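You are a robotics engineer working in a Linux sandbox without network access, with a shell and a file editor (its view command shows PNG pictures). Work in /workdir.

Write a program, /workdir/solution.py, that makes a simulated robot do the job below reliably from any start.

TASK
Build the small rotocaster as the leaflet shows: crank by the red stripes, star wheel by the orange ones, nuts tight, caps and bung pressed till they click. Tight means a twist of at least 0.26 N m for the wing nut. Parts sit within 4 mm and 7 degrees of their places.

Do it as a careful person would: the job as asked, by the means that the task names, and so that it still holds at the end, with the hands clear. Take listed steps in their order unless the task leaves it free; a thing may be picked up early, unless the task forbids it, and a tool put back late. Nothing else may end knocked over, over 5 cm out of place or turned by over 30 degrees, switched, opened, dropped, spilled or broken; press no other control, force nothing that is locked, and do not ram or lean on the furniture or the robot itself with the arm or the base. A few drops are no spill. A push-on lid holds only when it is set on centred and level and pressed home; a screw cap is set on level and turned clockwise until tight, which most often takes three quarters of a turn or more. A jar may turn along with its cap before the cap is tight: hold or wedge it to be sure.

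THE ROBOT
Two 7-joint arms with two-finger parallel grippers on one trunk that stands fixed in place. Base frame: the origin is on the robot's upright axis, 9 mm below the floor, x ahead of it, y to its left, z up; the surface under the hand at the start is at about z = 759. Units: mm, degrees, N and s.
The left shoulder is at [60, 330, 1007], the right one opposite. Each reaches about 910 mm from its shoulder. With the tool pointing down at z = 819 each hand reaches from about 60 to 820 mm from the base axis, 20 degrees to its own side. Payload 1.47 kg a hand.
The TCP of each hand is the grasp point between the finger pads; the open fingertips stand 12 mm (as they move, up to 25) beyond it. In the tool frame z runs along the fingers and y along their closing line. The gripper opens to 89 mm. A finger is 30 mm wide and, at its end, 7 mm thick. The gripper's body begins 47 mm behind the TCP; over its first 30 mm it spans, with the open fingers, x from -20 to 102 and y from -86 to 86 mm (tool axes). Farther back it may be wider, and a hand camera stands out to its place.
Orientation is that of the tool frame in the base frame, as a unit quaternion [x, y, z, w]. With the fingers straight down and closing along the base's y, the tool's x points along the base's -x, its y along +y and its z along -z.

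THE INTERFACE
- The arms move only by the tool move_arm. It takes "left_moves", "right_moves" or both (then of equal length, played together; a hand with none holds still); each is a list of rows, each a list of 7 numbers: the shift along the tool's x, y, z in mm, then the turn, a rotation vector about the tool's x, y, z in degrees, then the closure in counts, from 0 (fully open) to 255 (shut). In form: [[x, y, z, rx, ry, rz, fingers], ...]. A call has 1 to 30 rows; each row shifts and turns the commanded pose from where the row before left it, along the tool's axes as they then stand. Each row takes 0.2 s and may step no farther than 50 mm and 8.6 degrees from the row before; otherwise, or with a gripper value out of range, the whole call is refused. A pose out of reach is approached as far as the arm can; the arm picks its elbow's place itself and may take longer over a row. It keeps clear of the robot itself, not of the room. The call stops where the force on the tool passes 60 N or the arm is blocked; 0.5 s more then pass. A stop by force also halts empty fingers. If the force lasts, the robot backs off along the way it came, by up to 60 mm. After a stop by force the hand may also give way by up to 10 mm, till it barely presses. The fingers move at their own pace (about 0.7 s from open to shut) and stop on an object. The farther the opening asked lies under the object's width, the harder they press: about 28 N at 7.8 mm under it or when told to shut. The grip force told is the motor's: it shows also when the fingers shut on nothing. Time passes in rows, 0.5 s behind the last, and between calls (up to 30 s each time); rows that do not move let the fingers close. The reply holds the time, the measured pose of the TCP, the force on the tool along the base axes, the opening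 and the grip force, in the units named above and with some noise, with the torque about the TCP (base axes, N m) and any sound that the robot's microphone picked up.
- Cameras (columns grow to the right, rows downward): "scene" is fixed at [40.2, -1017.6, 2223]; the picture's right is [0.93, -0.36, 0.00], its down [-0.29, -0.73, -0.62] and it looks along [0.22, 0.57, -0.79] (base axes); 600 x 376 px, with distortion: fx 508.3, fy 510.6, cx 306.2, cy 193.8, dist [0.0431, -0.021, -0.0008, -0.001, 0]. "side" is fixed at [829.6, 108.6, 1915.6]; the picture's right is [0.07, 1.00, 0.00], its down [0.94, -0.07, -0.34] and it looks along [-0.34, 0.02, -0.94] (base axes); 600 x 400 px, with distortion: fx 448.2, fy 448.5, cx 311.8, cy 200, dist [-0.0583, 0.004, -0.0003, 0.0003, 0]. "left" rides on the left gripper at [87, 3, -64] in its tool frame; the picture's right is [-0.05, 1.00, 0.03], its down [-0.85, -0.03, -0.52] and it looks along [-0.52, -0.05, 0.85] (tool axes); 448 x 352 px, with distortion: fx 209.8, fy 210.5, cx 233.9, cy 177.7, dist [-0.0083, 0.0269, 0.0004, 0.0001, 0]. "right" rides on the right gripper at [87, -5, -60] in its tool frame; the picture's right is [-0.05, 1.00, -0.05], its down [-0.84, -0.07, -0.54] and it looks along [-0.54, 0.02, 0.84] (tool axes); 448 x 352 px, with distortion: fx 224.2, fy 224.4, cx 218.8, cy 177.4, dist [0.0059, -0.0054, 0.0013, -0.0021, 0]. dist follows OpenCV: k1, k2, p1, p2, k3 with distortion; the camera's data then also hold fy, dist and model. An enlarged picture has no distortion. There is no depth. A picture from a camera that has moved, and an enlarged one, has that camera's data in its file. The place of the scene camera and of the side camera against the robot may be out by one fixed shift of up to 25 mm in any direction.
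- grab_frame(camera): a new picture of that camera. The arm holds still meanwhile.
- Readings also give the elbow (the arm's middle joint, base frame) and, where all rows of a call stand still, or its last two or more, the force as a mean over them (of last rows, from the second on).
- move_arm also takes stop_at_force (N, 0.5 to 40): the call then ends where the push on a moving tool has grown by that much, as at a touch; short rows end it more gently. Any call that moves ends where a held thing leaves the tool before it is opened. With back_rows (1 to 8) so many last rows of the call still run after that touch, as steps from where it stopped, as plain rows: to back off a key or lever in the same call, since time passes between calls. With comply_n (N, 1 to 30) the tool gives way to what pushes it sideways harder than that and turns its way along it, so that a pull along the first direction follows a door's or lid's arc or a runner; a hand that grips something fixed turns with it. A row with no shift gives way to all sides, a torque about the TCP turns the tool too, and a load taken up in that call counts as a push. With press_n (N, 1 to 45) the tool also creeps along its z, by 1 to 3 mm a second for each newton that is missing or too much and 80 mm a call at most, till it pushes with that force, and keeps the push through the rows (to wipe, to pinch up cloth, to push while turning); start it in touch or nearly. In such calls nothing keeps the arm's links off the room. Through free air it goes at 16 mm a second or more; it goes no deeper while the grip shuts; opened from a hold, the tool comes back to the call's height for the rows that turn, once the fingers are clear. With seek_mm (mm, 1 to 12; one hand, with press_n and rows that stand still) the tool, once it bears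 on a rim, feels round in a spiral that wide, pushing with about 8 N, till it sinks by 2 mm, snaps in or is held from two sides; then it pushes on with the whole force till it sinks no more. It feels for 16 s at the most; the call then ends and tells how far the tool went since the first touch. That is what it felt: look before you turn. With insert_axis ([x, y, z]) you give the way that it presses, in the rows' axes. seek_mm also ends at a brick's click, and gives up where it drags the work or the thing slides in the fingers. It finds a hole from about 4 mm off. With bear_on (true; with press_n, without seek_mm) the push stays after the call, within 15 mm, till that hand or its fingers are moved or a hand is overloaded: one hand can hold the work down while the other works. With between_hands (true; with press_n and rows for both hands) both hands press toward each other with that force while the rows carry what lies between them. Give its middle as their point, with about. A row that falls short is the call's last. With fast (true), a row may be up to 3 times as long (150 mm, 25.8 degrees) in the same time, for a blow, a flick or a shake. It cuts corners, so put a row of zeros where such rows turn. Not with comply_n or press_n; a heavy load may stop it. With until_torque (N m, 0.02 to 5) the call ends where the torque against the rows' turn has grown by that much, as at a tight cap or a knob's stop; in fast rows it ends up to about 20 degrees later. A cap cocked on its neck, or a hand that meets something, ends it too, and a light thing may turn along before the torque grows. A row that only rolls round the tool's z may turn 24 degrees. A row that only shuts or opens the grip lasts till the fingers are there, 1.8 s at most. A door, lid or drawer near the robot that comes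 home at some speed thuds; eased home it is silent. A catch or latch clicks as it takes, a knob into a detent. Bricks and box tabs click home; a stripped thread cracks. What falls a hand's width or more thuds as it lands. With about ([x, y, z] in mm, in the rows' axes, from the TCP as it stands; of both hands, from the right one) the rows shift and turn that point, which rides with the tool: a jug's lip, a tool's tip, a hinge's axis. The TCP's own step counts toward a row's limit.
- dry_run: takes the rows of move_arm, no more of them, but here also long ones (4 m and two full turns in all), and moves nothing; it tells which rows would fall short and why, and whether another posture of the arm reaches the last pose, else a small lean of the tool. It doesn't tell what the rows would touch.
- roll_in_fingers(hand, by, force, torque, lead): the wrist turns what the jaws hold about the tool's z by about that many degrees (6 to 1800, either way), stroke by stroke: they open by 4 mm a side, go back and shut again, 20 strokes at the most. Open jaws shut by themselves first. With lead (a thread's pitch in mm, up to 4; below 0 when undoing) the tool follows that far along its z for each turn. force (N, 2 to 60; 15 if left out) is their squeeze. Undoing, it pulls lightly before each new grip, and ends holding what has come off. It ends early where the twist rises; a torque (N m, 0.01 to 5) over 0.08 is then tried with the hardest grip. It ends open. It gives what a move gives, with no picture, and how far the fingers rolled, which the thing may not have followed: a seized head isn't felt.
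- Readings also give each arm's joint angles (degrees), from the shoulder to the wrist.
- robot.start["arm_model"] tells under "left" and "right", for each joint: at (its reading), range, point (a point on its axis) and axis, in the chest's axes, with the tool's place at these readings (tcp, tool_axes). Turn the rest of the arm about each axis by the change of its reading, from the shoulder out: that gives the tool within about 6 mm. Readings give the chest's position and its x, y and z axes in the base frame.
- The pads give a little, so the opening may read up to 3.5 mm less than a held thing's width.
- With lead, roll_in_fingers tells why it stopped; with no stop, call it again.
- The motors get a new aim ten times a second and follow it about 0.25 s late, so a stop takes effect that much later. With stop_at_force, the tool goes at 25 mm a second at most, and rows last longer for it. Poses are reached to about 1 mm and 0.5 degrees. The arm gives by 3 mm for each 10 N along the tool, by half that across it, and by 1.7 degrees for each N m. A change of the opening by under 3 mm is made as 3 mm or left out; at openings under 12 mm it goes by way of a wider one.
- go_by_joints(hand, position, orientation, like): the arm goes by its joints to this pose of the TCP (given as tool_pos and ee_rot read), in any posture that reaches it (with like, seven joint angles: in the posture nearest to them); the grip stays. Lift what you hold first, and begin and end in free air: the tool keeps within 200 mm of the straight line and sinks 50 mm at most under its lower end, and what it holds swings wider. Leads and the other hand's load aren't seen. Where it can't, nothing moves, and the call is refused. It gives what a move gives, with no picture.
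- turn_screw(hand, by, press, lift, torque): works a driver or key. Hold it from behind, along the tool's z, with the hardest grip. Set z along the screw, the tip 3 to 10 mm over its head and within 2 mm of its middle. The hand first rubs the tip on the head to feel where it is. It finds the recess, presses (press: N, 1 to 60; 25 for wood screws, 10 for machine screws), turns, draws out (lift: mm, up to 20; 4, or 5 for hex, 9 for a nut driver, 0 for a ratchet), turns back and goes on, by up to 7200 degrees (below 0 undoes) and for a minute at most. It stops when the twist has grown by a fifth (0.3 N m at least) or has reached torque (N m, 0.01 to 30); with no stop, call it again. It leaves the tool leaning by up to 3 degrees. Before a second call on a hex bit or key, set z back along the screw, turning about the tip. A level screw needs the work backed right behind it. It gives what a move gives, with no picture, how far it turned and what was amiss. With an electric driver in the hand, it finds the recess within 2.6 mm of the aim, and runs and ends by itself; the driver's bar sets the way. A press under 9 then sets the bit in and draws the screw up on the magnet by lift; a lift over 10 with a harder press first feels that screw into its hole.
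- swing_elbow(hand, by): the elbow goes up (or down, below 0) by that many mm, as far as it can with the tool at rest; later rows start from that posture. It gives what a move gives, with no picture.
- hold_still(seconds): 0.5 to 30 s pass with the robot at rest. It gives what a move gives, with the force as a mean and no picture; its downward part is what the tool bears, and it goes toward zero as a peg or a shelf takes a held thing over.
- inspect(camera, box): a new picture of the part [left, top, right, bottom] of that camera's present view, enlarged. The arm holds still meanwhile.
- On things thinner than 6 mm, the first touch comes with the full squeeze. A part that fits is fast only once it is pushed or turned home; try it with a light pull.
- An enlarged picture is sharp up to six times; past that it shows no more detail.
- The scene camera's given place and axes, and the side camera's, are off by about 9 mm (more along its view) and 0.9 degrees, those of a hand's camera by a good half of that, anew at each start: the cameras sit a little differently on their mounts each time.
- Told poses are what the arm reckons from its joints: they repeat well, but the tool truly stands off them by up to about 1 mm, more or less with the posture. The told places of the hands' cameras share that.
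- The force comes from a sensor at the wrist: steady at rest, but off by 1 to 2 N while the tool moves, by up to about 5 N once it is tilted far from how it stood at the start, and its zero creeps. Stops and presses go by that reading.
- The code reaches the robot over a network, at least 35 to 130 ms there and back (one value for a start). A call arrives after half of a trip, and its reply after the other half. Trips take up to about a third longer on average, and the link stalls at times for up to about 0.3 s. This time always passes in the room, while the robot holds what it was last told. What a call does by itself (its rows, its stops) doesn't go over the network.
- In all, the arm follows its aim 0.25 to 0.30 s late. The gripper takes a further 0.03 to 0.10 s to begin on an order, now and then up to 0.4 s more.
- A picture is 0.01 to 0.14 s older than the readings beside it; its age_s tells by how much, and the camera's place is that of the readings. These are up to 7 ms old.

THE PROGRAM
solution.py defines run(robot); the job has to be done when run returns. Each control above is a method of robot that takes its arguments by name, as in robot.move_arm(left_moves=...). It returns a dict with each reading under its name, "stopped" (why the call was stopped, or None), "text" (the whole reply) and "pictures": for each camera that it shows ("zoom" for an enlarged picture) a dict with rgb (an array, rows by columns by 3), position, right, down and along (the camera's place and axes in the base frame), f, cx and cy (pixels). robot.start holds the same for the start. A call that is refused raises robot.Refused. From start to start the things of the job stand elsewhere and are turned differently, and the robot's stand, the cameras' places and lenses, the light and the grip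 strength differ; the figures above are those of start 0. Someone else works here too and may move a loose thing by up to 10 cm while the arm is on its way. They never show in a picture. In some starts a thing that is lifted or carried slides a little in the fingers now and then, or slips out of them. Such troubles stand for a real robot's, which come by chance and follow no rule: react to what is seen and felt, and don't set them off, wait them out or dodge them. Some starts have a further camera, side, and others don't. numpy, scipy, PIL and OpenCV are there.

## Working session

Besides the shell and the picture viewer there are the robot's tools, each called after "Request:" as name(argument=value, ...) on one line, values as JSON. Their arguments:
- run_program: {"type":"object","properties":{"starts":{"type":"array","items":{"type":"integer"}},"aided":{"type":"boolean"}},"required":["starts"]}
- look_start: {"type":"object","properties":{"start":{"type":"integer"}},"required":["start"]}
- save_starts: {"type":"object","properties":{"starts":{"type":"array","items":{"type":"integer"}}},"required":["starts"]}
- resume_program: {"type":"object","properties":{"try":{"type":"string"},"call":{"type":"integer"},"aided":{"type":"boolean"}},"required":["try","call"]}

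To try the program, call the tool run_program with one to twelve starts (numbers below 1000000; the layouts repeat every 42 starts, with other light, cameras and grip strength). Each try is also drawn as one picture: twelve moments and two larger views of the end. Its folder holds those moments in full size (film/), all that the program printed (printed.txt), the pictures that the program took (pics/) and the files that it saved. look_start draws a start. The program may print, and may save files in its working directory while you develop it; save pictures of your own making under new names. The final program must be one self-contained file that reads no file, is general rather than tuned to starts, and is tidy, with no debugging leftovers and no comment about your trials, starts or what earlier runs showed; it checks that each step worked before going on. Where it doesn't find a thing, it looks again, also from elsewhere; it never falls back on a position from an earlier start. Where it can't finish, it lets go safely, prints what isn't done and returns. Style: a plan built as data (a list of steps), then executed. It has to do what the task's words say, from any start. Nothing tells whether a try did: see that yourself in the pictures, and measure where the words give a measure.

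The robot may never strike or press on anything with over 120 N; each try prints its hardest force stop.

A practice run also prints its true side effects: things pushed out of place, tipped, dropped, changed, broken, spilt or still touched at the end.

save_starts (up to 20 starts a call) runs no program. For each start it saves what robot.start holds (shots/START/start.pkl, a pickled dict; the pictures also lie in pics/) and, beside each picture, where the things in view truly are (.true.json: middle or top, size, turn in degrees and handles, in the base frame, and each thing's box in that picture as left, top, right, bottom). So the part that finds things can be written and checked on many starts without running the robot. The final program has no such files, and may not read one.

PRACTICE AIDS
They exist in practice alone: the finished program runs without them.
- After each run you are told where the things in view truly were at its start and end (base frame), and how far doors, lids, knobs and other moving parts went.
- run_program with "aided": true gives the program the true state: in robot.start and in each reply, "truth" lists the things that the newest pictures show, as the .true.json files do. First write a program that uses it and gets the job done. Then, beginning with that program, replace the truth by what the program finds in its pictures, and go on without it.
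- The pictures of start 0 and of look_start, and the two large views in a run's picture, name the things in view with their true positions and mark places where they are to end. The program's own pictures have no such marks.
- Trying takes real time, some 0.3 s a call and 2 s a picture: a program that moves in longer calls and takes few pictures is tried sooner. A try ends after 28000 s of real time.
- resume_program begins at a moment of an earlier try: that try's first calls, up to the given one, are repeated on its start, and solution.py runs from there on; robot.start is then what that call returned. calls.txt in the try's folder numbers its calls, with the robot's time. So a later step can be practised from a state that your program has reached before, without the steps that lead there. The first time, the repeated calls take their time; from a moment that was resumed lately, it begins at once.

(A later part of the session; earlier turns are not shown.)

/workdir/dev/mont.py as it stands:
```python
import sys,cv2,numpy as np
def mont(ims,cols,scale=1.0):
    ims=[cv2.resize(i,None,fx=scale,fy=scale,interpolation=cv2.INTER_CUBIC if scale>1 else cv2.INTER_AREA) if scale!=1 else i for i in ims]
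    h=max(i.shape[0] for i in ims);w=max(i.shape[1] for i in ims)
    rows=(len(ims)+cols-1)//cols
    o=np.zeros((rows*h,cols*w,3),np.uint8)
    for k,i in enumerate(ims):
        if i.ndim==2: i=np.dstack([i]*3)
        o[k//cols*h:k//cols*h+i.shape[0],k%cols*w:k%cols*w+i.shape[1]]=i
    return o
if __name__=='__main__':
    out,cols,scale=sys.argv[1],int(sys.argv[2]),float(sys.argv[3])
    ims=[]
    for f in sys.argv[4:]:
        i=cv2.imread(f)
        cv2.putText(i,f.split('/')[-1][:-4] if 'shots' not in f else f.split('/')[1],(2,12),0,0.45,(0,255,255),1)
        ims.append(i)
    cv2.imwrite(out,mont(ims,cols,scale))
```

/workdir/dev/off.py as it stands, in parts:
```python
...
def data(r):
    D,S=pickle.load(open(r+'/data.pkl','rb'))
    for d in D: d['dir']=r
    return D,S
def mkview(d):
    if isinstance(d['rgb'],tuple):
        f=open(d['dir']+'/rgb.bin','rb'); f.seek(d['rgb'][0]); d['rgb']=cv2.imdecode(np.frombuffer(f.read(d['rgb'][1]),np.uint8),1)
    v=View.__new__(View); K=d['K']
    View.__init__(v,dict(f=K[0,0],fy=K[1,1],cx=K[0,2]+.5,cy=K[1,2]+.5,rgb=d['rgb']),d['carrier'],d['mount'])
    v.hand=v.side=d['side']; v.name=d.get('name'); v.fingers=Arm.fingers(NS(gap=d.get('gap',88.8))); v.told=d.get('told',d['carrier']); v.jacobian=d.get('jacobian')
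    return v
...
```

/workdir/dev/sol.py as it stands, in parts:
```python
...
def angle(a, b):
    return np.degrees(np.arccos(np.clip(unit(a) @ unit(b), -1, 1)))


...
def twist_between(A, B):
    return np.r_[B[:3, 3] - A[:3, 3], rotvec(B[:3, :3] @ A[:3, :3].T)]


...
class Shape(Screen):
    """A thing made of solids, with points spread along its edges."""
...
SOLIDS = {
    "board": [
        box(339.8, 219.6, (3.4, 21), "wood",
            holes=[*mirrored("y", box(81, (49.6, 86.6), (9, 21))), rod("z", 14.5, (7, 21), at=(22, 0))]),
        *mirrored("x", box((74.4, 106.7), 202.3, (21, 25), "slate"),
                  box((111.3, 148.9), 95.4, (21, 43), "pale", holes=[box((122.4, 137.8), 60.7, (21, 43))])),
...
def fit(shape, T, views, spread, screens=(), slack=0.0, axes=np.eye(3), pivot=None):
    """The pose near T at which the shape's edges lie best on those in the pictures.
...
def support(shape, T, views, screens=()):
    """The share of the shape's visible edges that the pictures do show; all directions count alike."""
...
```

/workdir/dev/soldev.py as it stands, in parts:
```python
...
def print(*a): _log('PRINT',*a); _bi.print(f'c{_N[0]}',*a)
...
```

```bash
cd /workdir; cat src/c_vision.py; grep -n "def look_round" -A25 src/*.py | cut -d- -f3- | head -40
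```

```text
# ---------------------------------------------------------------------------
# Pictures, and fitting shapes to their edges
# ---------------------------------------------------------------------------


class View:
    """A picture without distortion; its camera sits at `mount` on something at `carrier`."""

    def __init__(self, picture, carrier=np.eye(4), mount=None):
        self.K = np.array([[picture["f"], 0, picture["cx"] - 0.5],
                           [0, picture.get("fy", picture["f"]), picture["cy"] - 0.5], [0, 0, 1]])
        self.rgb = np.asarray(picture["rgb"]).astype(np.float32)
        if "dist" in picture:
            self.rgb = cv2.undistort(self.rgb, self.K, np.array(picture["dist"], float))
        self.size = np.array(self.rgb.shape[1::-1])
        self.carrier, self.outlines = carrier, {}
        self.arm = self.fingers = self.told = self.jacobian = None  # who took it, and how that arm stood
        self.mount = inverse(carrier) @ camera_pose(picture) if mount is None else mount
        self.light = cv2.GaussianBlur((self.rgb + 10) ** 2, (0, 0), 0.7)

    @property
    def pose(self):
        return self.carrier @ self.mount

    @property
    def screens(self):
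        return [(self.fingers, self.carrier)]

    @property
    def eye(self):
        return self.pose[:3, 3]

    def palette(self):
        return Palette(self)

    def project(self, points, camera=None):
        p = carry(inverse(self.pose if camera is None else camera), points) @ self.K.T
        return p[..., :2] / np.maximum(p[..., 2:], 1.0)

    def shows(self, pixels, margin=0):
        return ((pixels >= margin) & (pixels <= self.size - 1 - margin)).all(-1)

    def rays(self, pixels):
        pixels = np.asarray(pixels, float)
        flat = (pixels - self.K[:2, 2]) / np.diag(self.K)[:2]
        return np.concatenate([flat, np.ones_like(flat[..., :1])], -1) @ self.pose[:3, :3].T

    def on_level(self, pixels, z):
        rays = self.rays(pixels)
        return self.eye + rays * (z - self.eye[2]) / np.minimum(rays[..., 2:], -1e-3)

    def grain(self, point):
        """How many mm a pixel covers at this point."""
        return max((point - self.eye) @ self.pose[:3, 2], 40) / self.K[0, 0]


def camera_pose(picture):
    axes = np.array([picture["right"], picture["down"], picture["along"]], float).T
    return pose(picture["position"], Rotation.from_matrix(axes).as_matrix())


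def sample(image, pixels):
    pixels = np.asarray(pixels, np.float32)
    flat = pixels.reshape(len(pixels), -1, 2)
    values = cv2.remap(image, flat, None, cv2.INTER_LINEAR, borderMode=cv2.BORDER_REPLICATE)
    return values.reshape(pixels.shape[:-1] + image.shape[2:])


def unhidden(points, eye, screens):
    """Which points are in plain sight past the (shape, pose) pairs in screens."""
    free = np.ones(len(points), bool)
    for shape, T in screens:
        off_line = np.cross(carry(T, shape.middle) - eye, unit(points - eye))
        near = free & (np.linalg.norm(off_line, axis=1) < shape.radius)
        if near.any():
            back = inverse(T)
            free[near] = ~shape.hides(carry(back, points[near]), carry(back, eye))
    return free


def visible_edges(view, shape, T, screens=(), most=10000):
    """Edge points that the view should show: indices, pixels, outward normals, is on the outline."""
    eye = carry(inverse(T), view.eye)
    facing = np.einsum("nkj,nj->nk", shape.sides, unit(eye - shape.points))
    outline = (facing.max(1) > 0) & (facing.min(1) <= 0)
    points = carry(T, shape.points)
    pixels = view.project(points)
    crease = ~shape.smooth & (facing.min(1) > 0.12)
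    index = np.flatnonzero((outline | crease) & view.shows(pixels, 3))
    index = index[::len(index) // most + 1]
    lifted = carry(T, shape.points[index] + (BEVEL + 0.05) * shape.sides[index].sum(1))
    index = index[unhidden(lifted, view.eye, [(shape, T), *view.screens, *screens])]
    pixels = pixels[index]
    along = unit(view.project(carry(T, shape.points[index] + 0.1 * shape.tangents[index])) - pixels)
    normals = along[:, ::-1] * [1, -1]
    front = shape.sides[index, facing[index].argmax(1)]
    inward = np.cross(front, shape.tangents[index])
    inward *= -np.sign((inward * shape.sides[index].sum(1)).sum(1))[:, None]
    inside = view.project(carry(T, shape.points[index] + 0.1 * inward)) - pixels
    normals *= np.where((normals * inside).sum(1) > 0, -1, 1)[:, None]
    return index, pixels, normals, outline[index]


def edge_profiles(view, pixels, normals, steps):
    """How strong an edge lies at each inner step along the normals: in light, and in grey levels."""
    along = normals[:, None, None, ::-1] * [1, -1] * np.array([-2.5, -1, 1, 2.5])[:, None, None]
    strips = sample(view.light, pixels[:, None, None] + along + normals[:, None, None] * steps[:, None])
    one, other = (strips[:, 0] + strips[:, 1]) / 2, (strips[:, 2] + strips[:, 3]) / 2
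    agreement = np.einsum("nsc,nsc->ns", one[:, 2:] - one[:, :-2], other[:, 2:] - other[:, :-2])
    contrast = np.sqrt(np.maximum(agreement, 0))
    return contrast, contrast / (2 * np.sqrt((one + other)[:, 1:-1] @ np.full(3, 1 / 6)))


def find_edges(view, pixels, normals, reach):
    """For each pixel, how far along its normal the likeliest edge lies, and that edge's contrast."""
    if not len(pixels):
        return np.zeros((2, 0))
    steps = np.arange(-int(reach) - 2, int(reach) + 3)
    contrast, levels = edge_profiles(view, pixels, normals, steps)
    before, here, after = contrast[:, :-2], contrast[:, 1:-1], contrast[:, 2:]
    steps, levels = steps[2:-2], ((here >= before) & (here > after)) * levels[:, 1:-1]
    rows, best = np.arange(len(pixels)), (levels / (levels + 12) * np.exp(-(steps / reach) ** 2)).argmax(1)
    before, here, after = before[rows, best], here[rows, best], after[rows, best]
    fine = np.clip((after - before) / np.maximum(2 * (2 * here - before - after), 1e-6), -0.5, 0.5)
    return steps[best] + fine, levels[rows, best]


def edge_motions(view, shape, T, frame, screens, most):
    """Visible edge pixels, their normals, and how far each moves per mm or degree that the frame moves."""
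    index, pixels, normals, _ = visible_edges(view, shape, T, screens, most)
    points, axes = carry(T, shape.points[index]), frame[:3, :3].T[:, None]
    moves = np.concatenate([axes + 0 * points, np.radians(np.cross(axes, points - frame[:3, 3]))])
    return pixels, normals, ((view.project(points + moves * 1e-3) - pixels) * normals).sum(-1).T * 1e3


def rough_step(shape, T, views, frame, spread, screens, slack):
    """The move, in units of the spread, that brings the most edges onto edges up to `slack` mm away."""
    profiles, motions, half = [], [], 24
    for view in views:
        pixels, normals, motion = edge_motions(view, shape, T, frame, screens, 60 + 150 // len(views))
        if len(pixels):
            stride = max(slack / view.grain(carry(T, shape.middle)) / half, 0.6)
            levels = edge_profiles(view, pixels, normals, np.arange(-half - 1, half + 2) * stride)[1]
            profiles.append(levels / (levels + 12))
            motions.append(motion * spread / stride)
    best, random = np.zeros((1, 6)), np.random.default_rng(0)
    for width, blur in ((1, 4), (0.5, 3), (0.3, 2), (0.17, 1), (0.1, 1), (0.05, 0)) if profiles else ():
        wide = cv2.blur(cv2.dilate(np.vstack(profiles), np.ones((1, blur | 1))), (2 * blur + 1, 1))
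        trials = np.vstack([best, np.resize(best, (500, 6)) + random.normal(0, 0.6 * width, (500, 6))])
        at = np.clip(trials @ np.vstack(motions).T + half + 0.5, 0, 2 * half).astype(int)
        scores = wide[np.arange(len(wide)), at].mean(1) - 0.008 * (trials ** 2).sum(1)
        best = trials[np.argsort(-scores)[:15]]
    return best[0]


def fit(shape, T, views, spread, screens=(), slack=0.0, axes=np.eye(3), pivot=None):
    """The pose near T at which the shape's edges lie best on those in the pictures.

    spread tells how far it may be shifted along the axes and turned about them round the pivot;
    slack, in mm, how far to search for edges that may be more than a millimetre off.
    """
    frame = pose(carry(T, shape.middle) if pivot is None else pivot, axes)
    within, spread = inverse(frame) @ T, np.array(spread, float)
    views = [view for view in views if view.shows(view.project(carry(T, shape.skin))).any()]
    x = rough_step(shape, T, views, frame, spread, screens, slack) if slack else np.zeros(6)
    for reach in (1.5 + slack / 10, 1 + slack / 30, 0.6, None):
        moved = frame @ nudged(np.eye(4), x * spread)
        T = moved @ within
        if reach is None or not views:
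            return T
        rows = []
        for view in views:
            pixels, normals, motion = edge_motions(view, shape, T, moved, screens, 400)
            grain = view.grain(carry(T, shape.middle))
            noise, pixel_reach = np.hypot(0.35, 0.15 / grain), np.clip(reach / grain, 2, 20)
            offsets, contrast = find_edges(view, pixels, normals, pixel_reach)
            weights = np.clip((contrast - 2) / 10, 0, 1) * min(1, 40 / (len(pixels) + 1)) / noise ** 2
            rows.append(np.c_[motion * spread, offsets, weights, np.tile([2 * noise, pixel_reach], (len(pixels), 1))])
        J, (offsets, weights, finest, widest) = np.vstack(rows)[:, :6], np.vstack(rows)[:, 6:].T
        step = np.zeros(6)
        for k in range(1, 9):
            w = weights / (1 + ((J @ step - offsets) / np.maximum(finest, widest / k)) ** 2) ** 2
            step = np.linalg.solve(J.T @ (J * w[:, None]) + np.eye(6), J.T @ (w * offsets) - x)
        x = x + step


def on_table(slack, turning=5):
    """The spread of a thing that may have been pushed about, but lies as it lay."""
    return [slack, slack, 0.001, 0.001, 0.001, turning]


def support(shape, T, views, screens=()):
    """The share of the shape's visible edges that the pictures do show; all directions count alike."""
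    borne, total = 0.0, 3.0
    for view in views:
        _, pixels, normals, outline = visible_edges(view, shape, T, screens, 400)
        tolerance = np.hypot(0.9, 0.4 / view.grain(carry(T, shape.middle)))
        offsets, contrast = find_edges(view, pixels, normals, 2 * tolerance)
        crowding = ((normals @ normals.T) ** 4).mean(1) if len(pixels) else 1
        weights = np.where(outline, 0.5, 0.25) / np.maximum(crowding, 0.12)
        borne += weights @ (np.clip((contrast - 1) / 3, 0, 1) / (1 + (offsets / tolerance) ** 4))
        total += weights.sum()
    return borne / total
src/f_survey.py:261:def look_round(bench, thing):
    """Close views of a thing from several sides."""
    around = thing.middle + (thing.shape.radius + 25) * np.vstack([np.eye(3), -np.eye(3)])
    return list(close_ups(bench, nearest_arm(bench, thing.middle), around, CLOSE_LOOKS, 150 + thing.shape.radius, 1.3))


def examine(bench, thing, views=None):
    """Works out from several sides how a thing lies, be that askew; returns the merit of that."""
    shape, screens, best, hope = thing.shape, bench.screens(thing), 0.0, 0.05
    views = views or look_round(bench, thing)
    for count, T in enumerate(guesses(thing), 1):
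        for slack in (10, 3):
            T = fit(shape, T, views, np.repeat([0.4, 25 / shape.radius], 3) * slack, screens, slack)
        score = merit(shape, T, views, screens)
        hope = max(hope, score)
        if score > best and carry(T, shape.vertices)[:, 2].min() > bench.table - 3:
            best, thing.pose = score, T
        if hope < count / 480 or (count >= len(TUMBLES) and best > CREDIBLE
                                  and support(shape, thing.pose, views, screens) > 0.75):
            break
    thing.examined = True
    return best * min(support(shape, thing.pose, views, screens) / 0.62, 1) ** 2


def blue_spread(view, drawing):
    """How far the blue in the leaflet's view from above spreads across the page and up it, or None."""
```

```bash
cd /workdir/dev; cat off.py | head -40; cat > bt.py <<'E'
from off import *
def go(run,groups):
    D,S=data(f'/workdir/runs/{run}'); sc=S[-1]['scale']; sh={}
    def shape(n):
        if n not in sh: sh[n]=Shape(LEAFLET) if n=='leaflet' else Shape(SOLIDS[n],sc)
        return sh[n]
    for g in groups:
        vs=[]
        for i in g:
            d=D[i-1]; v=mkview(d); v.mount=d['cal']; vs.append(v)
        T=[T for n,T in d['things'] if n=='batten' or n=='clamp batten'][0]
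        nm=[n for n,T in d['things'] if 'batten' in n][0]
        scr=[(shape(n),U) for n,U in d['things'] if n in SOLIDS and 'batten' not in n and np.linalg.norm(U[:3,3]-T[:3,3])<150]
        U=fit(shape(nm),T,vs,[1,1,3,3,3,0.5],scr,9)
        print(run,g,round(angle(U[:3,2],T[:3,2]),1),twist_between(T,U).round(1),round(support(shape(nm),T,vs,scr),2),round(support(shape(nm),U,vs,scr),2))
go('056_start353',[(2,3,4),(2,),(3,),(4,)])
go('055_start353',[(167,),(173,),(167,173),(174,),(167,173,174)])
E
python3 bt.py; grep -nE "CHECK 3|examine" ../runs/055_start353/log.txt | tail -8
```

```text
import sys; sys.path.insert(0,'/workdir/dev')
from soldev import *
import soldev as sd
from builtins import print
sd._log=lambda *a:None
import sol
for _n in ("sight","fit_in_hand","host_in","examine","candidates"): globals()[_n]=getattr(sol,_n)
from mont import mont
import pickle,json,glob,time
np.set_printoptions(precision=2,suppress=True,linewidth=170)
NAMES={'caster base board':'board','frame rest':'rest','striker peg':'peg','lower mould half':'lower mould','upper mould half':'upper mould','clamp batten':'batten','black bearing cap':'black cap','blue bearing cap':'blue cap'}
def data(r):
    D,S=pickle.load(open(r+'/data.pkl','rb'))
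    for d in D: d['dir']=r
    return D,S
def mkview(d):
    if isinstance(d['rgb'],tuple):
        f=open(d['dir']+'/rgb.bin','rb'); f.seek(d['rgb'][0]); d['rgb']=cv2.imdecode(np.frombuffer(f.read(d['rgb'][1]),np.uint8),1)
    v=View.__new__(View); K=d['K']
    View.__init__(v,dict(f=K[0,0],fy=K[1,1],cx=K[0,2]+.5,cy=K[1,2]+.5,rgb=d['rgb']),d['carrier'],d['mount'])
    v.hand=v.side=d['side']; v.name=d.get('name'); v.fingers=Arm.fingers(NS(gap=d.get('gap',88.8))); v.told=d.get('told',d['carrier']); v.jacobian=d.get('jacobian')
    return v
def truth(k):
    out=[]
    for f in sorted(glob.glob(f'/workdir/shots/{k}/pics/*.true.json')):
        for t in json.load(open(f))['things']:
            if not any(t['centre']==u['centre'] for u in out): t['name']=NAMES.get(t['name'],t['name']); out.append(t)
    return out
def overlay(v,items,k=1,screens=None):
    im=cv2.resize(v.rgb.clip(0,255).astype(np.uint8)[...,::-1],None,fx=k,fy=k,interpolation=cv2.INTER_CUBIC)
    for sh,T in items:
        i,px,n,o=visible_edges(v,sh,T,[x for x in items if x[1] is not T] if screens is None else screens)
        for p,oo in zip((px+.5)*k-.5,o): im[int(round(p[1])),int(round(p[0]))]=(0,255,0) if oo else (255,255,0)
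    return im[::-1,::-1].copy()
def views(k,run='008'):
    D,s,z=pickle.load(open(f'/workdir/runs/{run}_start{k}/cal.pkl','rb')); V=[]
    for d in D:
        v=mkview(d); v.mount=d['cal']; v.hand=v.side; V.append(v)
    return V,s,z
from types import SimpleNamespace as NS
056_start353 (2, 3, 4) 0.4 [ 1.   0.1  0.4 -0.4  0.1 -0.3] 0.57 0.84
056_start353 (2,) 0.6 [ 1.1  0.2  0.1 -0.5  0.4 -0.1] 0.54 0.88
056_start353 (3,) 2.6 [ 0.4 -0.1  1.4 -2.6 -0.2 -0.3] 0.6 0.86
056_start353 (4,) 1.2 [ 0.9 -0.3 -0.2 -1.1 -0.3 -0. ] 0.56 0.87
055_start353 (167,) 6.0 [0.7 1.6 2.9 0.4 5.9 0.1] 0.63 0.96
055_start353 (173,) 5.8 [0.6 1.2 5.6 0.5 5.8 0.3] 0.27 0.9
055_start353 (167, 173) 7.0 [0.4 1.2 4.4 0.8 6.9 0.2] 0.41 0.89
055_start353 (174,) 7.1 [-0.   0.3  4.1  0.5  7.   0.2] 0.16 0.83
055_start353 (167, 173, 174) 6.9 [-0.3  0.5  4.2  0.4  6.9  0.4] 0.34 0.86
341:[981s c610 p114]   CHECK 3 False [-0.3 -5.   1.5 -7.3 -0.6  0.4]
342:[986s c610 p114]  examine black cap 0.71 [608.9   0.5 903.5] [ 0.01 -0.13  0.99]
344:[986s c610 p114]   CHECK 3 False [-0.3 -5.   1.5 -7.3 -0.6  0.4]
388:[1076s c683 p131]  examine crank 0.66 [ 453.5 -659.2  760.1] [-0.03 -0.01  1.  ]
520:[1620s c957 p170]  examine wing nut 0.6 [ 373.3 -306.9  762.1] [ 0.   -0.01  1.  ]
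1157:[3669s c1962 p299]   CHECK 3 True [ 0.1 -0.1  9.2  0.1  5.5  0.1]
1171:[3696s c1983 p305]   CHECK 3 True [-0.8  0.6  9.2 -0.5  6.2  0.2]
1184:[3716s c2002 p311]   CHECK 3 True [ 0.4 -0.1  9.3  0.1  6.1  0.1]
```

```bash
cd /workdir; python3 dev/build.py && python3 -c "import solution" && awk 'length>120' solution.py | wc -l; grep -nE "open\(|pickle|imwrite|np\.load|import os" solution.py; python3 -m pyflakes solution.py 2>&1 | head; cp solution.py /tmp/solution_057.py; rm -rf /tmp/src_057; cp -r src /tmp/src_057; cat src/a_geometry.py src/b_parts.py
```

```text
0
python3.13: No module named pyflakes
import collections
import contextlib
import copy
import functools
import itertools

import cv2
import numpy as np
from scipy.optimize import least_squares
from scipy.spatial import cKDTree
from scipy.spatial.transform import Rotation

cv2.setNumThreads(1)

# ---------------------------------------------------------------------------
# Poses and solids (mm and degrees throughout)
# ---------------------------------------------------------------------------

X, Y, Z = np.eye(3)
BEVEL = 0.15


def unit(v):
    v = np.asarray(v, float)
    return v / np.maximum(np.linalg.norm(v, axis=-1, keepdims=True), 1e-12)


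def turn(rotvec):
    """Rotation matrix of a rotation vector given in degrees."""
    return cv2.Rodrigues(np.radians(np.asarray(rotvec, float)))[0]


def rotvec(R):
    return Rotation.from_matrix(R[:3, :3]).as_rotvec(degrees=True)


def angle(a, b):
    return np.degrees(np.arccos(np.clip(unit(a) @ unit(b), -1, 1)))


def heading(v):
    return np.degrees(np.arctan2(v[1], v[0]))


def wrap(degrees):
    return (degrees + 180) % 360 - 180


def pose(p=(0, 0, 0), R=np.eye(3)):
    T = np.eye(4)
    T[:3, :3], T[:3, 3] = R, p
    return T


def inverse(T):
    return pose(-T[:3, 3] @ T[:3, :3], T[:3, :3].T)


def carry(T, points):
    """Points of frame T in the frame that T is given in."""
    return np.asarray(points) @ T[:3, :3].T + T[:3, 3]


def shifted(T, v):
    return pose(T[:3, 3] + v, T[:3, :3])


def nudged(T, twist):
    """T after a shift and a turn about its own origin, both along the outer axes."""
    return pose(T[:3, 3] + twist[:3], turn(twist[3:]) @ T[:3, :3])


def twist_between(A, B):
    return np.r_[B[:3, 3] - A[:3, 3], rotvec(B[:3, :3] @ A[:3, :3].T)]


class Solid:
    """A convex body through two or more matching outlines, less its convex holes."""

    def __init__(self, outlines, colour=None, holes=(), smooth=False):
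        self.outlines, self.colour, self.holes, self.smooth = np.array(outlines, float), colour, holes, smooth
        self.vertices = self.outlines.reshape(-1, 3)
        self.middle = self.vertices.mean(0)
        self.radius = np.linalg.norm(self.vertices - self.middle, axis=1).max()
        a, b = self.outlines[:-1], self.outlines[1:]
        end = np.cross(a[0, 1] - a[0, 0], a[0, 2] - a[0, 1])
        normals = unit(np.vstack([end, *np.cross(np.roll(a, -1, 1) - a, b - a), end]))
        anchors = np.vstack([a[0, 0], *a, b[-1, 0]])
        self.normals = normals * np.sign(((anchors - self.middle) * normals).sum(1))[:, None]
        self.offsets = (self.normals * anchors).sum(1)

    def scaled(self, k):
        return Solid(self.outlines * k, self.colour, [hole.scaled(k) for hole in self.holes], self.smooth)

    def moved(self, T):
        return Solid(carry(T, self.outlines), self.colour, [hole.moved(T) for hole in self.holes], self.smooth)

    def edges(self):
        """Yields (start, end, normal of one face, normal of the other, is rounded off)."""
        n = self.outlines.shape[1]
        faces = [[self.normals[0]] * n, *self.normals[1:-1].reshape(-1, n, 3), [self.normals[-1]] * n]
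        for (k, outline), i in itertools.product(enumerate(self.outlines), range(n)):
            yield outline[i], outline[(i + 1) % n], faces[k][i], faces[k + 1][i], False
            if k:
                yield self.outlines[k - 1, i], outline[i], faces[k][i], faces[k][i - 1], self.smooth
        for hole in self.holes:
            for start, end, one, other, _ in list(hole.edges()):
                if abs(self.outside((start + end) / 2)) < 1e-3:
                    mouth, wall = sorted((one, other), key=lambda side: -self.outside((start + end + side) / 2))
                    yield start, end, -wall, mouth, False

    def outside(self, points):
        """About how far the points lie outside the body; holes count as filled."""
        return (points @ self.normals.T - self.offsets).max(-1)

    def contains(self, points):
        inside = self.outside(points) < 0
        for hole in self.holes:
            inside &= hole.outside(points) > 0
        return inside

    def crossing(self, points, rays):
        """Where points + t * rays enter and leave the body."""
        speed = rays @ self.normals.T
        speed[np.abs(speed) < 1e-9] = 1e-9
        t = (self.offsets - points @ self.normals.T) / speed
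        return np.where(speed < 0, t, -np.inf).max(1), np.where(speed > 0, t, np.inf).min(1)

    def hides(self, points, eye):
        """Which points can't be seen from the eye because of this body."""
        rays = eye - points
        length = np.linalg.norm(rays, axis=1)
        rays = rays / length[:, None]
        hidden = np.linalg.norm(np.cross(self.middle - points, rays), axis=1) < self.radius
        if hidden.any():
            points, rays = points[hidden], rays[hidden]
            enter, leave = self.crossing(points, rays)
            enter, leave = np.maximum(enter, 0), np.minimum(leave, length[hidden])
            through = leave - enter
            for hole in self.holes:
                a, b = hole.crossing(points, rays)
                through -= np.maximum(np.minimum(b, leave) - np.maximum(a, enter), 0)
            hidden[hidden] = through > 0.1
        return hidden


def loft(axis, sections, colour=None, holes=(), smooth=False):
    """A solid along "x", "y" or "z"; sections maps places on that axis to outlines across it."""
    return Solid([np.insert(np.array(outline, float), "xyz".index(axis), at, axis=1)
                  for at, outline in sections.items()], colour, holes, smooth)


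def prism(axis, outline, span, colour=None, holes=()):
    return loft(axis, dict.fromkeys(span, outline), colour, holes)


def rectangle(u, v):
    u, v = [(-w / 2, w / 2) if np.isscalar(w) else w for w in (u, v)]
    return [(u[0], v[0]), (u[1], v[0]), (u[1], v[1]), (u[0], v[1])]


def box(x, y, z, colour=None, holes=()):
    """Each extent is a (from, to) pair or a size centred on zero."""
    return prism("z", rectangle(x, y), (-z / 2, z / 2) if np.isscalar(z) else z, colour, holes)


def lathed(axis, diameters, colour=None, at=(0, 0), holes=()):
    """A round solid; diameters maps places on its axis to its diameter there."""
    a = np.linspace(0, 2 * np.pi, 20, endpoint=False)
    circle = np.c_[np.cos(a), np.sin(a)] * 0.503
    return loft(axis, {place: circle * size + at for place, size in diameters.items()}, colour, holes, True)


def rod(axis, diameter, span, colour=None, at=(0, 0), holes=()):
    return lathed(axis, dict.fromkeys(span, diameter), colour, at, holes)


def mirrored(axis, *solids):
    flip = 1 - 2 * np.eye(3)["xyz".index(axis)]
    return list(solids) + [solid.scaled(flip) for solid in solids]


class Screen:
    """Solids that may stand in the way of a view."""

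    def __init__(self, solids):
        self.solids = solids
        self.vertices = np.vstack([solid.vertices for solid in solids])
        ends = np.cumsum([len(solid.vertices) for solid in solids])
        self.spans = [slice(end - len(solid.vertices), end) for solid, end in zip(solids, ends)]
        self.middle = (self.vertices.min(0) + self.vertices.max(0)) / 2
        self.radius = np.linalg.norm(self.vertices - self.middle, axis=1).max()

    def contains(self, points):
        return np.any([solid.contains(points) for solid in self.solids], axis=0)

    def hides(self, points, eye):
        return np.any([solid.hides(points, eye) for solid in self.solids], axis=0)


class Shape(Screen):
    """A thing made of solids, with points spread along its edges."""

    def __init__(self, solids, scale=1.0):
        super().__init__([solid.scaled(scale) for solid in solids])
        self.spacing = np.clip(self.radius / 25, 1.0, 3.0)
        self._sample_edges(self.spacing)
        self.skin = np.vstack([self.vertices, self.points[::2]])
        self.normals = np.vstack([solid.normals for solid in self.solids])
        self.offsets = np.concatenate([solid.offsets for solid in self.solids])
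        self.first_planes = np.cumsum([0] + [len(solid.offsets) for solid in self.solids[:-1]])

    def outside(self, points):
        """About how far the nearest of the points is from the shape; holes count as filled."""
        return np.maximum.reduceat(points @ self.normals.T - self.offsets, self.first_planes, axis=1).min()

    def _sample_edges(self, spacing):
        edges = [edge + (solid.colour,) for solid in self.solids for edge in solid.edges()]
        start, end, one, other, smooth, colour = map(np.array, zip(*edges))
        counts = np.ceil(np.linalg.norm(end - start, axis=1) / spacing - 0.25).astype(int)
        index = np.repeat(np.arange(len(edges)), counts)
        share = np.concatenate([(np.arange(n) + 0.5) / max(n, 1) for n in counts])
        points = start[index] + share[:, None] * (end - start)[index]
        one, other = one[index], other[index]
        across = unit(one - other) * 0.08
        free = ~(self.contains(points + across) | self.contains(points - across))
        index = index[free]
        self.index, self.share = index, share[free]
        self.points, self.tangents = points[free], unit(end - start)[index]
        self.sides = np.stack([one[free], other[free]], 1)
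        self.smooth, self.colours = smooth[index], colour[index]
        outer = np.all([solid.outside(self.points + side * 0.05) > 0 for solid in self.solids
                        for side in self.sides.transpose(1, 0, 2)], axis=0)
        self.points -= BEVEL * self.sides.sum(1) * (outer & ~self.smooth)[:, None]
# ---------------------------------------------------------------------------
# The kit, at its nominal size
# ---------------------------------------------------------------------------


def fork(floor, y, colour):
    """The two prongs of an open bearing."""
    outline = [(4.4, floor), (14, floor), (14, floor + 9), (6.4, floor + 9), (4.4, floor + 7)]
    return mirrored("x", prism("y", outline, y, colour))


def axles(axis, root, drive):
    """A frame's stub axles; the one toward `drive` (+1 or -1) has a collar and a square end."""
    def stub(diameter, start, end, sign=drive):
        return rod(axis, diameter, (sign * start, sign * end), "steel", at=(0, 18))

    square, tip = rectangle(8, (14, 22)), rectangle(5, (15.5, 20.5))
    start, shoulder, collar, plain_end = root
    return [stub(14, start, shoulder), stub(14, start, shoulder, -drive), stub(8, shoulder, collar),
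            stub(8, shoulder, plain_end, -drive), stub(11, collar, collar + 4),
            loft(axis, {drive * (collar + 4): square, drive * (collar + 20): square, drive * (collar + 22): tip},
                 "steel")]


SOLIDS = {
    "board": [
        box(339.8, 219.6, (3.4, 21), "wood",
            holes=[*mirrored("y", box(81, (49.6, 86.6), (9, 21))), rod("z", 14.5, (7, 21), at=(22, 0))]),
        *mirrored("x", box((74.4, 106.7), 202.3, (21, 25), "slate"),
                  box((111.3, 148.9), 95.4, (21, 43), "pale", holes=[box((122.4, 137.8), 60.7, (21, 43))])),
        box((152.2, 167.3), 212.3, (21, 21.3), "red"), box(120.6, (-106.4, -92), (21, 21.3), "orange")],
    "rack": [box(230, 90, (0, 26), "wood",
                 holes=[box((-55.3, -7), 15.3, (18, 26)), box((22, 38), 61.5, (8, 26)), box((82, 98), 61.5, (8, 26))])],
    "peg": [lathed("z", {0: 12, 1: 14.1, 46.2: 14.1, 47.2: 12.1}, "ochre")],
    "rest": [box(79.6, 35.6, (0, 118.6), "green")],
    "upright": [
        prism("y", [(-30, 0), (30, 0), (30, 46), (14, 124), (-14, 124), (-30, 46)], (-7.5, 7.5), "pale"),
        box(28, 15, (124, 133), "pale"), *fork(133, (-7.5, 7.5), "pale")],
    "outer frame": [
        *mirrored("x", box((99.4, 113.6), 170.2, (0, 27.6), "pale")),
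        *mirrored("y", box(198.8, (71.1, 85.1), (0, 13.8), "pale"), *fork(13.8, (71.1, 85.1), "white")),
        box((100.3, 112.7), 166.4, (27.6, 27.9), "red"), *axles("x", (113.6, 120.8, 139, 141), 1)],
    "inner frame": [
        *mirrored("x", box((63.2, 75.2), 116.2, (0, 13.8), "pale"),
                  lathed("z", {13.8: 6, 67.5: 6, 69: 4}, "steel", at=(50.2, 0))),
        *mirrored("y", box(126.4, (46.1, 58.2), (0, 25.6), "pale")),
        box(126.4, 68, (0, 13.8), "wood", holes=[box(71, 55.2, (6, 13.8))]),
        box(122.4, (-57.3, -47), (25.6, 25.9), "orange"), *axles("y", (58.2, 68.5, 87, 88), -1)],
    "crank": [box((0.4, 15.6), 17.2, 17.2, "red", holes=[prism("x", rectangle(8.4, 8.4), (0.4, 15.6))]),
              box((9.4, 15.6), (-61.9, -8.6), 17.2, "red"), rod("x", 17.8, (15.6, 52.8), "black", at=(-52, 0))],
    "star wheel": [
        box(18, 14, 18, "orange", holes=[prism("y", rectangle(8.5, 8.5), (-7, 7))]),
        *mirrored("x", *mirrored("z", prism("y", [(9, 4.8), (21.2, 17), (17, 21.2), (4.8, 9)], (-7, 7),
                                            "orange")))],
    "lower mould": [
        box(69.8, 53.8, (0, 21.8), "white", holes=[rod("z", 34.8, (8, 21.8))]),
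        *mirrored("x", *mirrored("y", lathed("z", {21.8: 8.8, 27: 5.3}, "white", at=(27, 19))))],
    "upper mould": [box(69.8, 53.8, (0, 21.8), "white",
                        holes=[rod("z", 13, (14, 21.8)), rod("z", 34.8, (0, 14))])],
    "batten": [box(128, 32, (0, 10), "brown",
                   holes=[rod("z", 20.8, (0, 10)), *mirrored("x", rod("z", 7, (0, 10), at=(50.2, 0)))])],
    "wing nut": [
        rod("z", 19.4, (0, 2.2), "steel", holes=[rod("z", 6.7, (0, 2.2))]),
        rod("z", 13.3, (2.2, 10.2), "steel", holes=[rod("z", 6.7, (2.2, 10.2))]),
        *mirrored("x", prism("y", [(5.3, 2), (12.3, 4.4), (18.7, 10.9), (18.7, 17.9), (16.2, 21.4), (10.4, 21.4),
                                   (5.3, 10)], (-1.55, 1.55), "steel"))],
    "bung": [rod("z", 12.4, (-5, 0), "yellow"), lathed("z", {0: 18, 24.1: 18, 26.2: 14}, "yellow")],
}
SOLIDS.update({colour + " cap": [box(38.6, 14.2, (8, 19.8), colour),
                                 *mirrored("x", box((14.5, 19.3), 14.2, (0, 8), colour))]
               for colour in ("blue", "black")})
IN_RACK = [("upright", pose((x, 0, 8), turn(Z * 90))) for x in (30, 90)] + [("bung", pose((-90, 0, 28)))]
SOLIDS["full rack"] = SOLIDS["rack"] + [solid.moved(T) for name, T in IN_RACK for solid in SOLIDS[name]]
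RACK_PLACES = IN_RACK + [("star wheel", pose((-31, 0, 39.7)))]
SOLIDS["leaflet"] = [prism("y", [(0, 0), (4, 0), (139, 290), (135, 290)], (-207, 207), "paper"),
                     box((4, 188), 414, (0, 2), "paper")]
# The leaflet's drawing of the finished job from above: x runs to its right, y up the page.
TOP_VIEW = pose((22, -134, 47), np.column_stack([-Y, unit([135, 0, 290]), unit([-290, 0, 135])]))

# For each kind of thing: how many there are, the colour it is spotted by, the turns that leave it
# unchanged, the axes that point up as it is laid out, and those that may do so after a fall.
ROUND = [turn(Z * a) for a in range(0, 360, 30)]
SINGLE, HALF_TURN = ROUND[:1], ROUND[::6]
BRICK = [A @ B for A in HALF_TURN for B in (np.eye(3), turn(X * 180))]
Kind = collections.namedtuple("Kind", "count colour symmetry ups odd_ups", defaults=([Z], []))
KINDS = {
    "outer frame": Kind(1, "red", SINGLE),
    "inner frame": Kind(1, "orange", SINGLE),
    "rest": Kind(2, "green", BRICK, [Z], [Y, X]),
    "upright": Kind(2, "pale", HALF_TURN, [Z], [Y, unit([6, 0, -1])]),
    "bung": Kind(1, "yellow", ROUND, [Z], [X, -Z]),
    "batten": Kind(1, "brown", BRICK, [Z], [Y]),
    "crank": Kind(1, "red", SINGLE, [Z], [-Z, unit([1, -0.17, 0])]),
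    "star wheel": Kind(1, "orange", [A @ turn(Y * a) for A in BRICK for a in (0, 90)], [Z, Y]),
    "upper mould": Kind(1, "white", HALF_TURN, [Z], [Y, X, -Z]),
    "lower mould": Kind(1, "white", HALF_TURN, [Z], [Y, X, -Z]),
    "peg": Kind(1, "ochre", [A @ B for A in ROUND for B in BRICK[:2]], [Z], [X]),
    "blue cap": Kind(2, "blue", HALF_TURN, [Z, Y], [X, -Z]),
    "black cap": Kind(2, "black", HALF_TURN, [Z, Y], [X, -Z]),
    "wing nut": Kind(2, "steel", HALF_TURN, [Z], [unit([0, 1, -0.41])]),
}
```

```bash
cd /workdir; cat src/i_plan.py; cat src/e_bench.py
```

```text
# ---------------------------------------------------------------------------
# The build, in the leaflet's order
# ---------------------------------------------------------------------------

# A part goes to the pose `at` within its host. It goes in along `way` (in the host's axes), and first
# meets the host `depth` mm short of its place. `finish` tells how it is made fast, and `play` how far
# it is free to shift in its place along the host's axes.
Step = collections.namedtuple("Step", "label part host at depth finish play way", defaults=("set", (0.5, 0.5, 0), -Z))
ACROSS = turn(Z * 90)
ALONG_X, ALONG_Y, LOOSE = (3, 0.5, 0), (0.5, 3, 0), (1.5, 1.5, 0)
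ATTEMPTS = 10


def make_plan(upright_cap, frame_cap):
    crank = Step("crank", "crank", "outer frame", pose((143, 0, 18)), 18, "push", ALONG_X, -X)
    star_wheel = Step("star wheel", "star wheel", "inner frame", pose((0, -98, 18)), 18, "push", ALONG_Y, Y)
    first_nut = Step("first wing nut", "wing nut", "inner frame", pose((50.2, 0, 59.6)), 9, "run down", LOOSE)
    second_nut = Step("second wing nut", "wing nut", "inner frame", pose((-50.2, 0, 59.6)), 9, "touch down", LOOSE)
    return [
        Step("peg", "peg", "board", pose((22, 0, 7)), 14),
        Step("orange-side rest", "rest", "board", pose((0, -68.1, 9)), 12),
        Step("plain-side rest", "rest", "board", pose((0, 68.1, 9)), 12),
        Step("red-side upright", "upright", "board", pose((130.1, 0, 9), ACROSS), 34),
        Step("plain-side upright", "upright", "board", pose((-130.1, 0, 9), ACROSS), 34),
        Step("outer frame", "outer frame", "board", pose((0, 0, 127.8)), 12, "set", ALONG_X),
        Step("inner frame", "inner frame", "outer frame", pose(), 12, "set", ALONG_Y),
        Step("red-side upright's cap", upright_cap, "red-side upright", pose((0, 0, 134.5)), 7.5, "click", ALONG_Y),
        Step("plain-side upright's cap", upright_cap, "plain-side upright", pose((0, 0, 134.5)), 7.5, "click", ALONG_Y),
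        Step("orange-side frame cap", frame_cap, "outer frame", pose((0, -78.1, 14.8)), 8, "click", ALONG_Y),
        Step("plain-side frame cap", frame_cap, "outer frame", pose((0, 78.1, 14.8)), 8, "click", ALONG_Y),
        crank,
        star_wheel,
        Step("lower mould", "lower mould", "inner frame", pose((0, 0, 6)), 8),
        Step("upper mould", "upper mould", "lower mould", pose((0, 0, 21.8)), 6),
        Step("batten", "batten", "inner frame", pose((0, 0, 49.6)), 19),
        first_nut,
        second_nut,
        first_nut._replace(finish="tighten"),
        second_nut._replace(finish="tighten"),
        first_nut._replace(finish="tighten"),
        Step("bung", "bung", "upper mould", pose((0, 0, 23.8)), 11, "plug"),
        crank._replace(finish="reseat"),
        star_wheel._replace(finish="reseat"),
    ]


def draw_up_plan(bench):
    """Surveys the bench and reads the leaflet, afresh after trouble; returns the steps, or None."""
    for _ in range(3):
        try:
            survey(bench)
            return make_plan(*read_leaflet(bench))
        except Trouble as trouble:
            print(f"survey: {trouble}")
    return None


def recover(bench):
    """After trouble, brings the working hand into free air, empty."""
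    arm = bench.active
    if arm:
        withdraw(bench, arm)
        if arm.load:
            put_aside(bench, arm)


def catch_up(bench, step):
    """Finds again whatever is no longer where it was."""
    if bench.doubted:
        find_build(bench)
        bench.doubted = False
        if bench.latest and bench.latest.label == step.host and not misfits_at(bench, step):
            check(bench, bench.latest)
    for thing in [thing for thing in bench.things if thing.astray]:
        bench.things.remove(thing)
        bench.letdowns.append(thing.middle)
        search(bench, thing.name, near=thing.middle)
    if step.label not in bench.placed and all(part.host for part in bench.named(step.part)):
        search(bench, step.part)


def carry_out(bench, step, *later_steps):
    """Does one step, trying afresh after trouble; True if it is done."""
    for attempt in range(ATTEMPTS):
        try:
            if attempt:
                recover(bench)
            if step.host not in bench.placed and not carry_out(bench, bench.latest):
                break
            catch_up(bench, step)
            if not bench.latest:
                clear_site(bench, [step, *later_steps])
            if beyond_reach(bench, step):
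                draw_nearer(bench)
                continue
            if step.label not in bench.placed:
                put_in(bench, step)
            FINISHES[step.finish].action(bench, step)
            bench.latest = step
            return True
        except Trouble as trouble:
            print(f"{step.label}: {trouble}")
            bench.shun_venture()
    return False


def stand_back(bench):
    """Leaves the hands empty and out of the way; a load that can't be put aside is set down on the spot."""
    for last_try in (False, False, True):
        arm = bench.active
        with contextlib.suppress(Trouble):
            if arm and arm.load and last_try:
                arm.advance(-Z, arm.aim[2, 3] - bench.table, 3)
                let_go(bench, arm)
            if arm:
                recover(bench)
                bench.park(arm)


def run(robot):
    bench = Bench(robot)
    undone = draw_up_plan(bench)
    while undone and carry_out(bench, *undone):
        del undone[0]
    stand_back(bench)
    if undone is None:
        print("Not done: nothing is built.")
    elif undone:
        print("Not done: " + ", ".join(dict.fromkeys(step.label for step in undone)))
    else:
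        print("The rotocaster is built.")
# ---------------------------------------------------------------------------
# The bench: what stands on it, and how to get about without touching it
# ---------------------------------------------------------------------------

CELL, CORNER, CELLS = 5, np.array([-100, -1000]), (280, 400)
USUAL_TABLE = 750
FOREARM = 110  # the room that the forearm needs round its axis
SLIDE = 30  # how far a load may slide down in the fingers unnoticed


def cells(points):
    return tuple(np.clip((points[:, :2] - CORNER) / CELL + 0.5, 0, np.array(CELLS) - 1).astype(int).T)


def cell_points(z):
    return np.dstack([*(np.indices(CELLS) * CELL + CORNER[:, None, None]), np.full(CELLS, z)])


@functools.lru_cache(maxsize=None)
def hand_points(gap):
    """Points at most 45 mm apart throughout the hand."""
    return np.vstack([list(itertools.product(*[np.linspace(a, b, int((b - a) / 45) + 2) for a, b in extents.T]))
                      for extents in hand_boxes(gap)])


class Thing:
    def __init__(self, name, shape, T):
        self.name, self.shape, self.pose = name, shape, T
        self.astray = False  # it has left its pose, and must be searched for
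        self.examined = False  # its pose was worked out from several sides
        self.fast = False  # it was heard or felt to be fast in its place
        self.host, self.place = None, None  # what it is built onto, and where it belongs within that

    @property
    def middle(self):
        return carry(self.pose, self.shape.middle)

    @property
    def corners(self):
        return carry(self.pose, self.shape.vertices)


def footprint(thing, margin=0):
    """The cells under a thing's corners, as pixels of a map."""
    return np.array(cells(thing.corners + margin * unit((thing.corners - thing.middle) * [1, 1, 0]))[::-1]).T


class Obstacles:
    """The table, the robot's trunk and some things, as they stand at one moment."""

    def __init__(self, things, table):
        self.things, self.table = things, table
        self.points = np.vstack([np.zeros((1, 3))] + [carry(thing.pose, thing.shape.skin) for thing in things])

    def heights(self):
        heights = np.full(CELLS, self.table + (0 if self.things else 200), np.float32)
        heights[cell_points(0)[..., 0] < 110] = 1080
        np.maximum.at(heights, cells(self.points), self.points[:, 2])
        return cv2.dilate(heights, cv2.getStructuringElement(cv2.MORPH_ELLIPSE, (13, 13)))

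    def clearance(self, T, gap):
        """How far the hand at T keeps from everything, up to 12 mm."""
        boxes = hand_boxes(gap)
        corners = carry(T, box_corners(boxes))
        room = min(corners[:, 2].min() - self.table, 12)
        if room > 0:
            near = ((self.points > corners.min(0) - room) & (self.points < corners.max(0) + room)).all(1)
            room = min(room, box_distance(boxes, carry(inverse(T), self.points[near])))
        for thing in self.things:
            near = np.linalg.norm(corners - thing.middle, axis=1) < thing.shape.radius + room
            if room > 0 and near.any():
                room = min(room, thing.shape.outside(carry(inverse(thing.pose), corners[near])))
        return room

    def under_forearm(self, arm, T):
        """How far the things beneath stand up into the forearm's way, with the tool at T."""
        apart = self.points[self.points[:, 2] > self.table + 40][::3, None] - arm.forearm(T)
        chords = FOREARM ** 2 - (apart[..., :2] ** 2).sum(-1)
        return (apart[..., 2][chords > 0] + np.sqrt(chords[chords > 0])).max(initial=0)

    def rise(self, arm, T, points):
        """How far the tool must rise from T for these points of its frame, and the forearm, to pass over everything."""
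        points = carry(T, points)
        return max((self.heights[cells(points)] - points[:, 2]).max() + 22, self.under_forearm(arm, T))


class Bench:
    def __init__(self, robot):
        self.arms = [Arm(robot, side) for side in ("left", "right")]
        self.active, self.doubted, self.shapes = None, False, {}
        self.venture, self.mishaps = [], []  # the tool pose now aimed at, and those at which something went wrong
        self.latest = None  # the step that was done last
        self.letdowns = []  # the points at which a part seemed to lie, but didn't
        self.forget()

    def forget(self):
        """Drops all that was learnt from pictures."""
        self.things, self.placed, self.scale, self.leaflet_size = [], {}, 1.0, 1.0
        self.table, self.bare = USUAL_TABLE, np.zeros(CELLS, np.float32)
        for arm in self.arms:
            arm.adopt(arm.told_mount, np.zeros(7))

    def shape(self, name):
        scale = self.leaflet_size if name == "leaflet" else self.scale
        if (name, scale) not in self.shapes:
            self.shapes[name, scale] = Shape(SOLIDS[name], scale)
        return self.shapes[name, scale]

    def sized(self, T):
        """A pose within the nominal kit, for the kit at hand."""
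        return pose(T[:3, 3] * self.scale, T[:3, :3])

    def add(self, name, T):
        self.things.append(Thing(name, self.shape(name), T))
        return self.things[-1]

    def named(self, name):
        return [thing for thing in self.present() if thing.name == name]

    def present(self, *left_out):
        return [thing for thing in self.things if thing not in left_out and not thing.astray]

    def loose(self):
        """The parts that aren't built in."""
        return [thing for thing in self.present() if thing.name in KINDS and not thing.host]

    def screens(self, *left_out):
        return [(thing.shape, thing.pose) for thing in self.present(*left_out)]

    def obstacles(self, *left_out):
        return Obstacles(self.present(*left_out), self.table)

    def table_outline(self):
        bare = cv2.erode(np.uint8(self.bare > 0.5), np.ones((3, 3))) > 0
        return cv2.convexHull(np.float32(cell_points(0)[bare][:, :2]))

    def shun_venture(self):
        """Makes the tool pose last aimed at less likely to be chosen again."""
        self.mishaps, self.venture = self.mishaps + self.venture, []

    def shift(self, thing, T):
        """Notes that a thing, with all that is built on it, is at T."""
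        for rider in self.things:
            if rider.host is thing:
                self.shift(rider, T @ inverse(thing.pose) @ rider.pose)
        thing.pose = pose(T[:3, 3], turn(rotvec(T)))

    def unbuild(self, thing):
        """Notes that a thing is no part of the build."""
        thing.host, self.placed = None, {label: part for label, part in self.placed.items() if part is not thing}

    def bulk(self, arm, slide=0):
        """Points throughout the hand and its load, in the tool frame."""
        points = [hand_points(0), hand_points(int(max(arm.gap, arm.wanted_gap)))]
        if arm.load:
            load = carry(arm.hold, arm.load.shape.skin[::3])
            points += [load, load + Z * slide, load - arm.aim[2, :3] * slide]
        return np.vstack(points)

    def over(self, arm, T, least, slide=0):
        """T, raised by at least so much, and till the hand and its load are above everything."""
        return arm.within_reach(
            shifted(T, Z * max(self.obstacles(arm.load).rise(arm, T, self.bulk(arm, slide)), least)))

    def route(self, arm, T, obstacles):
        """Poses that lead over everything on the way from where the hand is, and down to T."""
        path, points = arm.way_to(T), self.bulk(arm, SLIDE)
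        lifts = np.array([max(obstacles.rise(arm, P, points) + 15, 0) for P in path])
        lifts = np.minimum(np.maximum.accumulate(lifts), np.maximum.accumulate(lifts[::-1])[::-1])
        path = [arm.within_reach(shifted(P, Z * lift)) for P, lift in zip(path, lifts)]
        return [shifted(P, Z * max(obstacles.rise(arm, P, points), 0)) for P in path] + [T]

    def swing(self, arm, T, obstacles):
        """Goes to T by the joints, if their plain way there is short and clear; True if it did."""
        if arm.posture(T) is None:
            return False
        tools, points = np.array(arm.way_to(T)), self.bulk(arm, SLIDE)
        track, line = tools[:, :3, 3], np.linspace(arm.aim[:3, 3], T[:3, 3], len(tools))
        return (np.linalg.norm(track - line, axis=1).max() < 170 and track[:, 2].min() > line[:, 2].min() - 35
                and all(obstacles.rise(arm, P, points) < 10 for P in tools) and arm.rejoin(T))

    def travel(self, arm, T):
        """Takes the hand to T, a pose with free air above it, once the other arm is out of the way.

        Long stretches are gone by the joints, which keeps the elbow up.
        """
        if self.active not in (None, arm):
            self.park(self.active)
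        self.active, obstacles, raised = arm, self.obstacles(arm.load), self.over(arm, arm.aim, 0, SLIDE)
        if np.linalg.norm((raised - arm.aim)[:3, 3]) > 5 or not arm.load and abs(arm.gap - arm.wanted_gap) > 5:
            arm.move(raised)
        path = self.route(arm, T, obstacles)
        while path:
            gone = next((n for n in range(len(path), 4, -1) if self.swing(arm, path[n - 1], obstacles)), 0)
            if not gone and not arm.move(*path[:5]) and len(path) <= 5:
                raise Trouble(f"the {arm.side} arm was held up on its way")
            del path[:gone or 5]

    def park(self, arm):
        self.travel(arm, arm.parking)
        self.active = None
```

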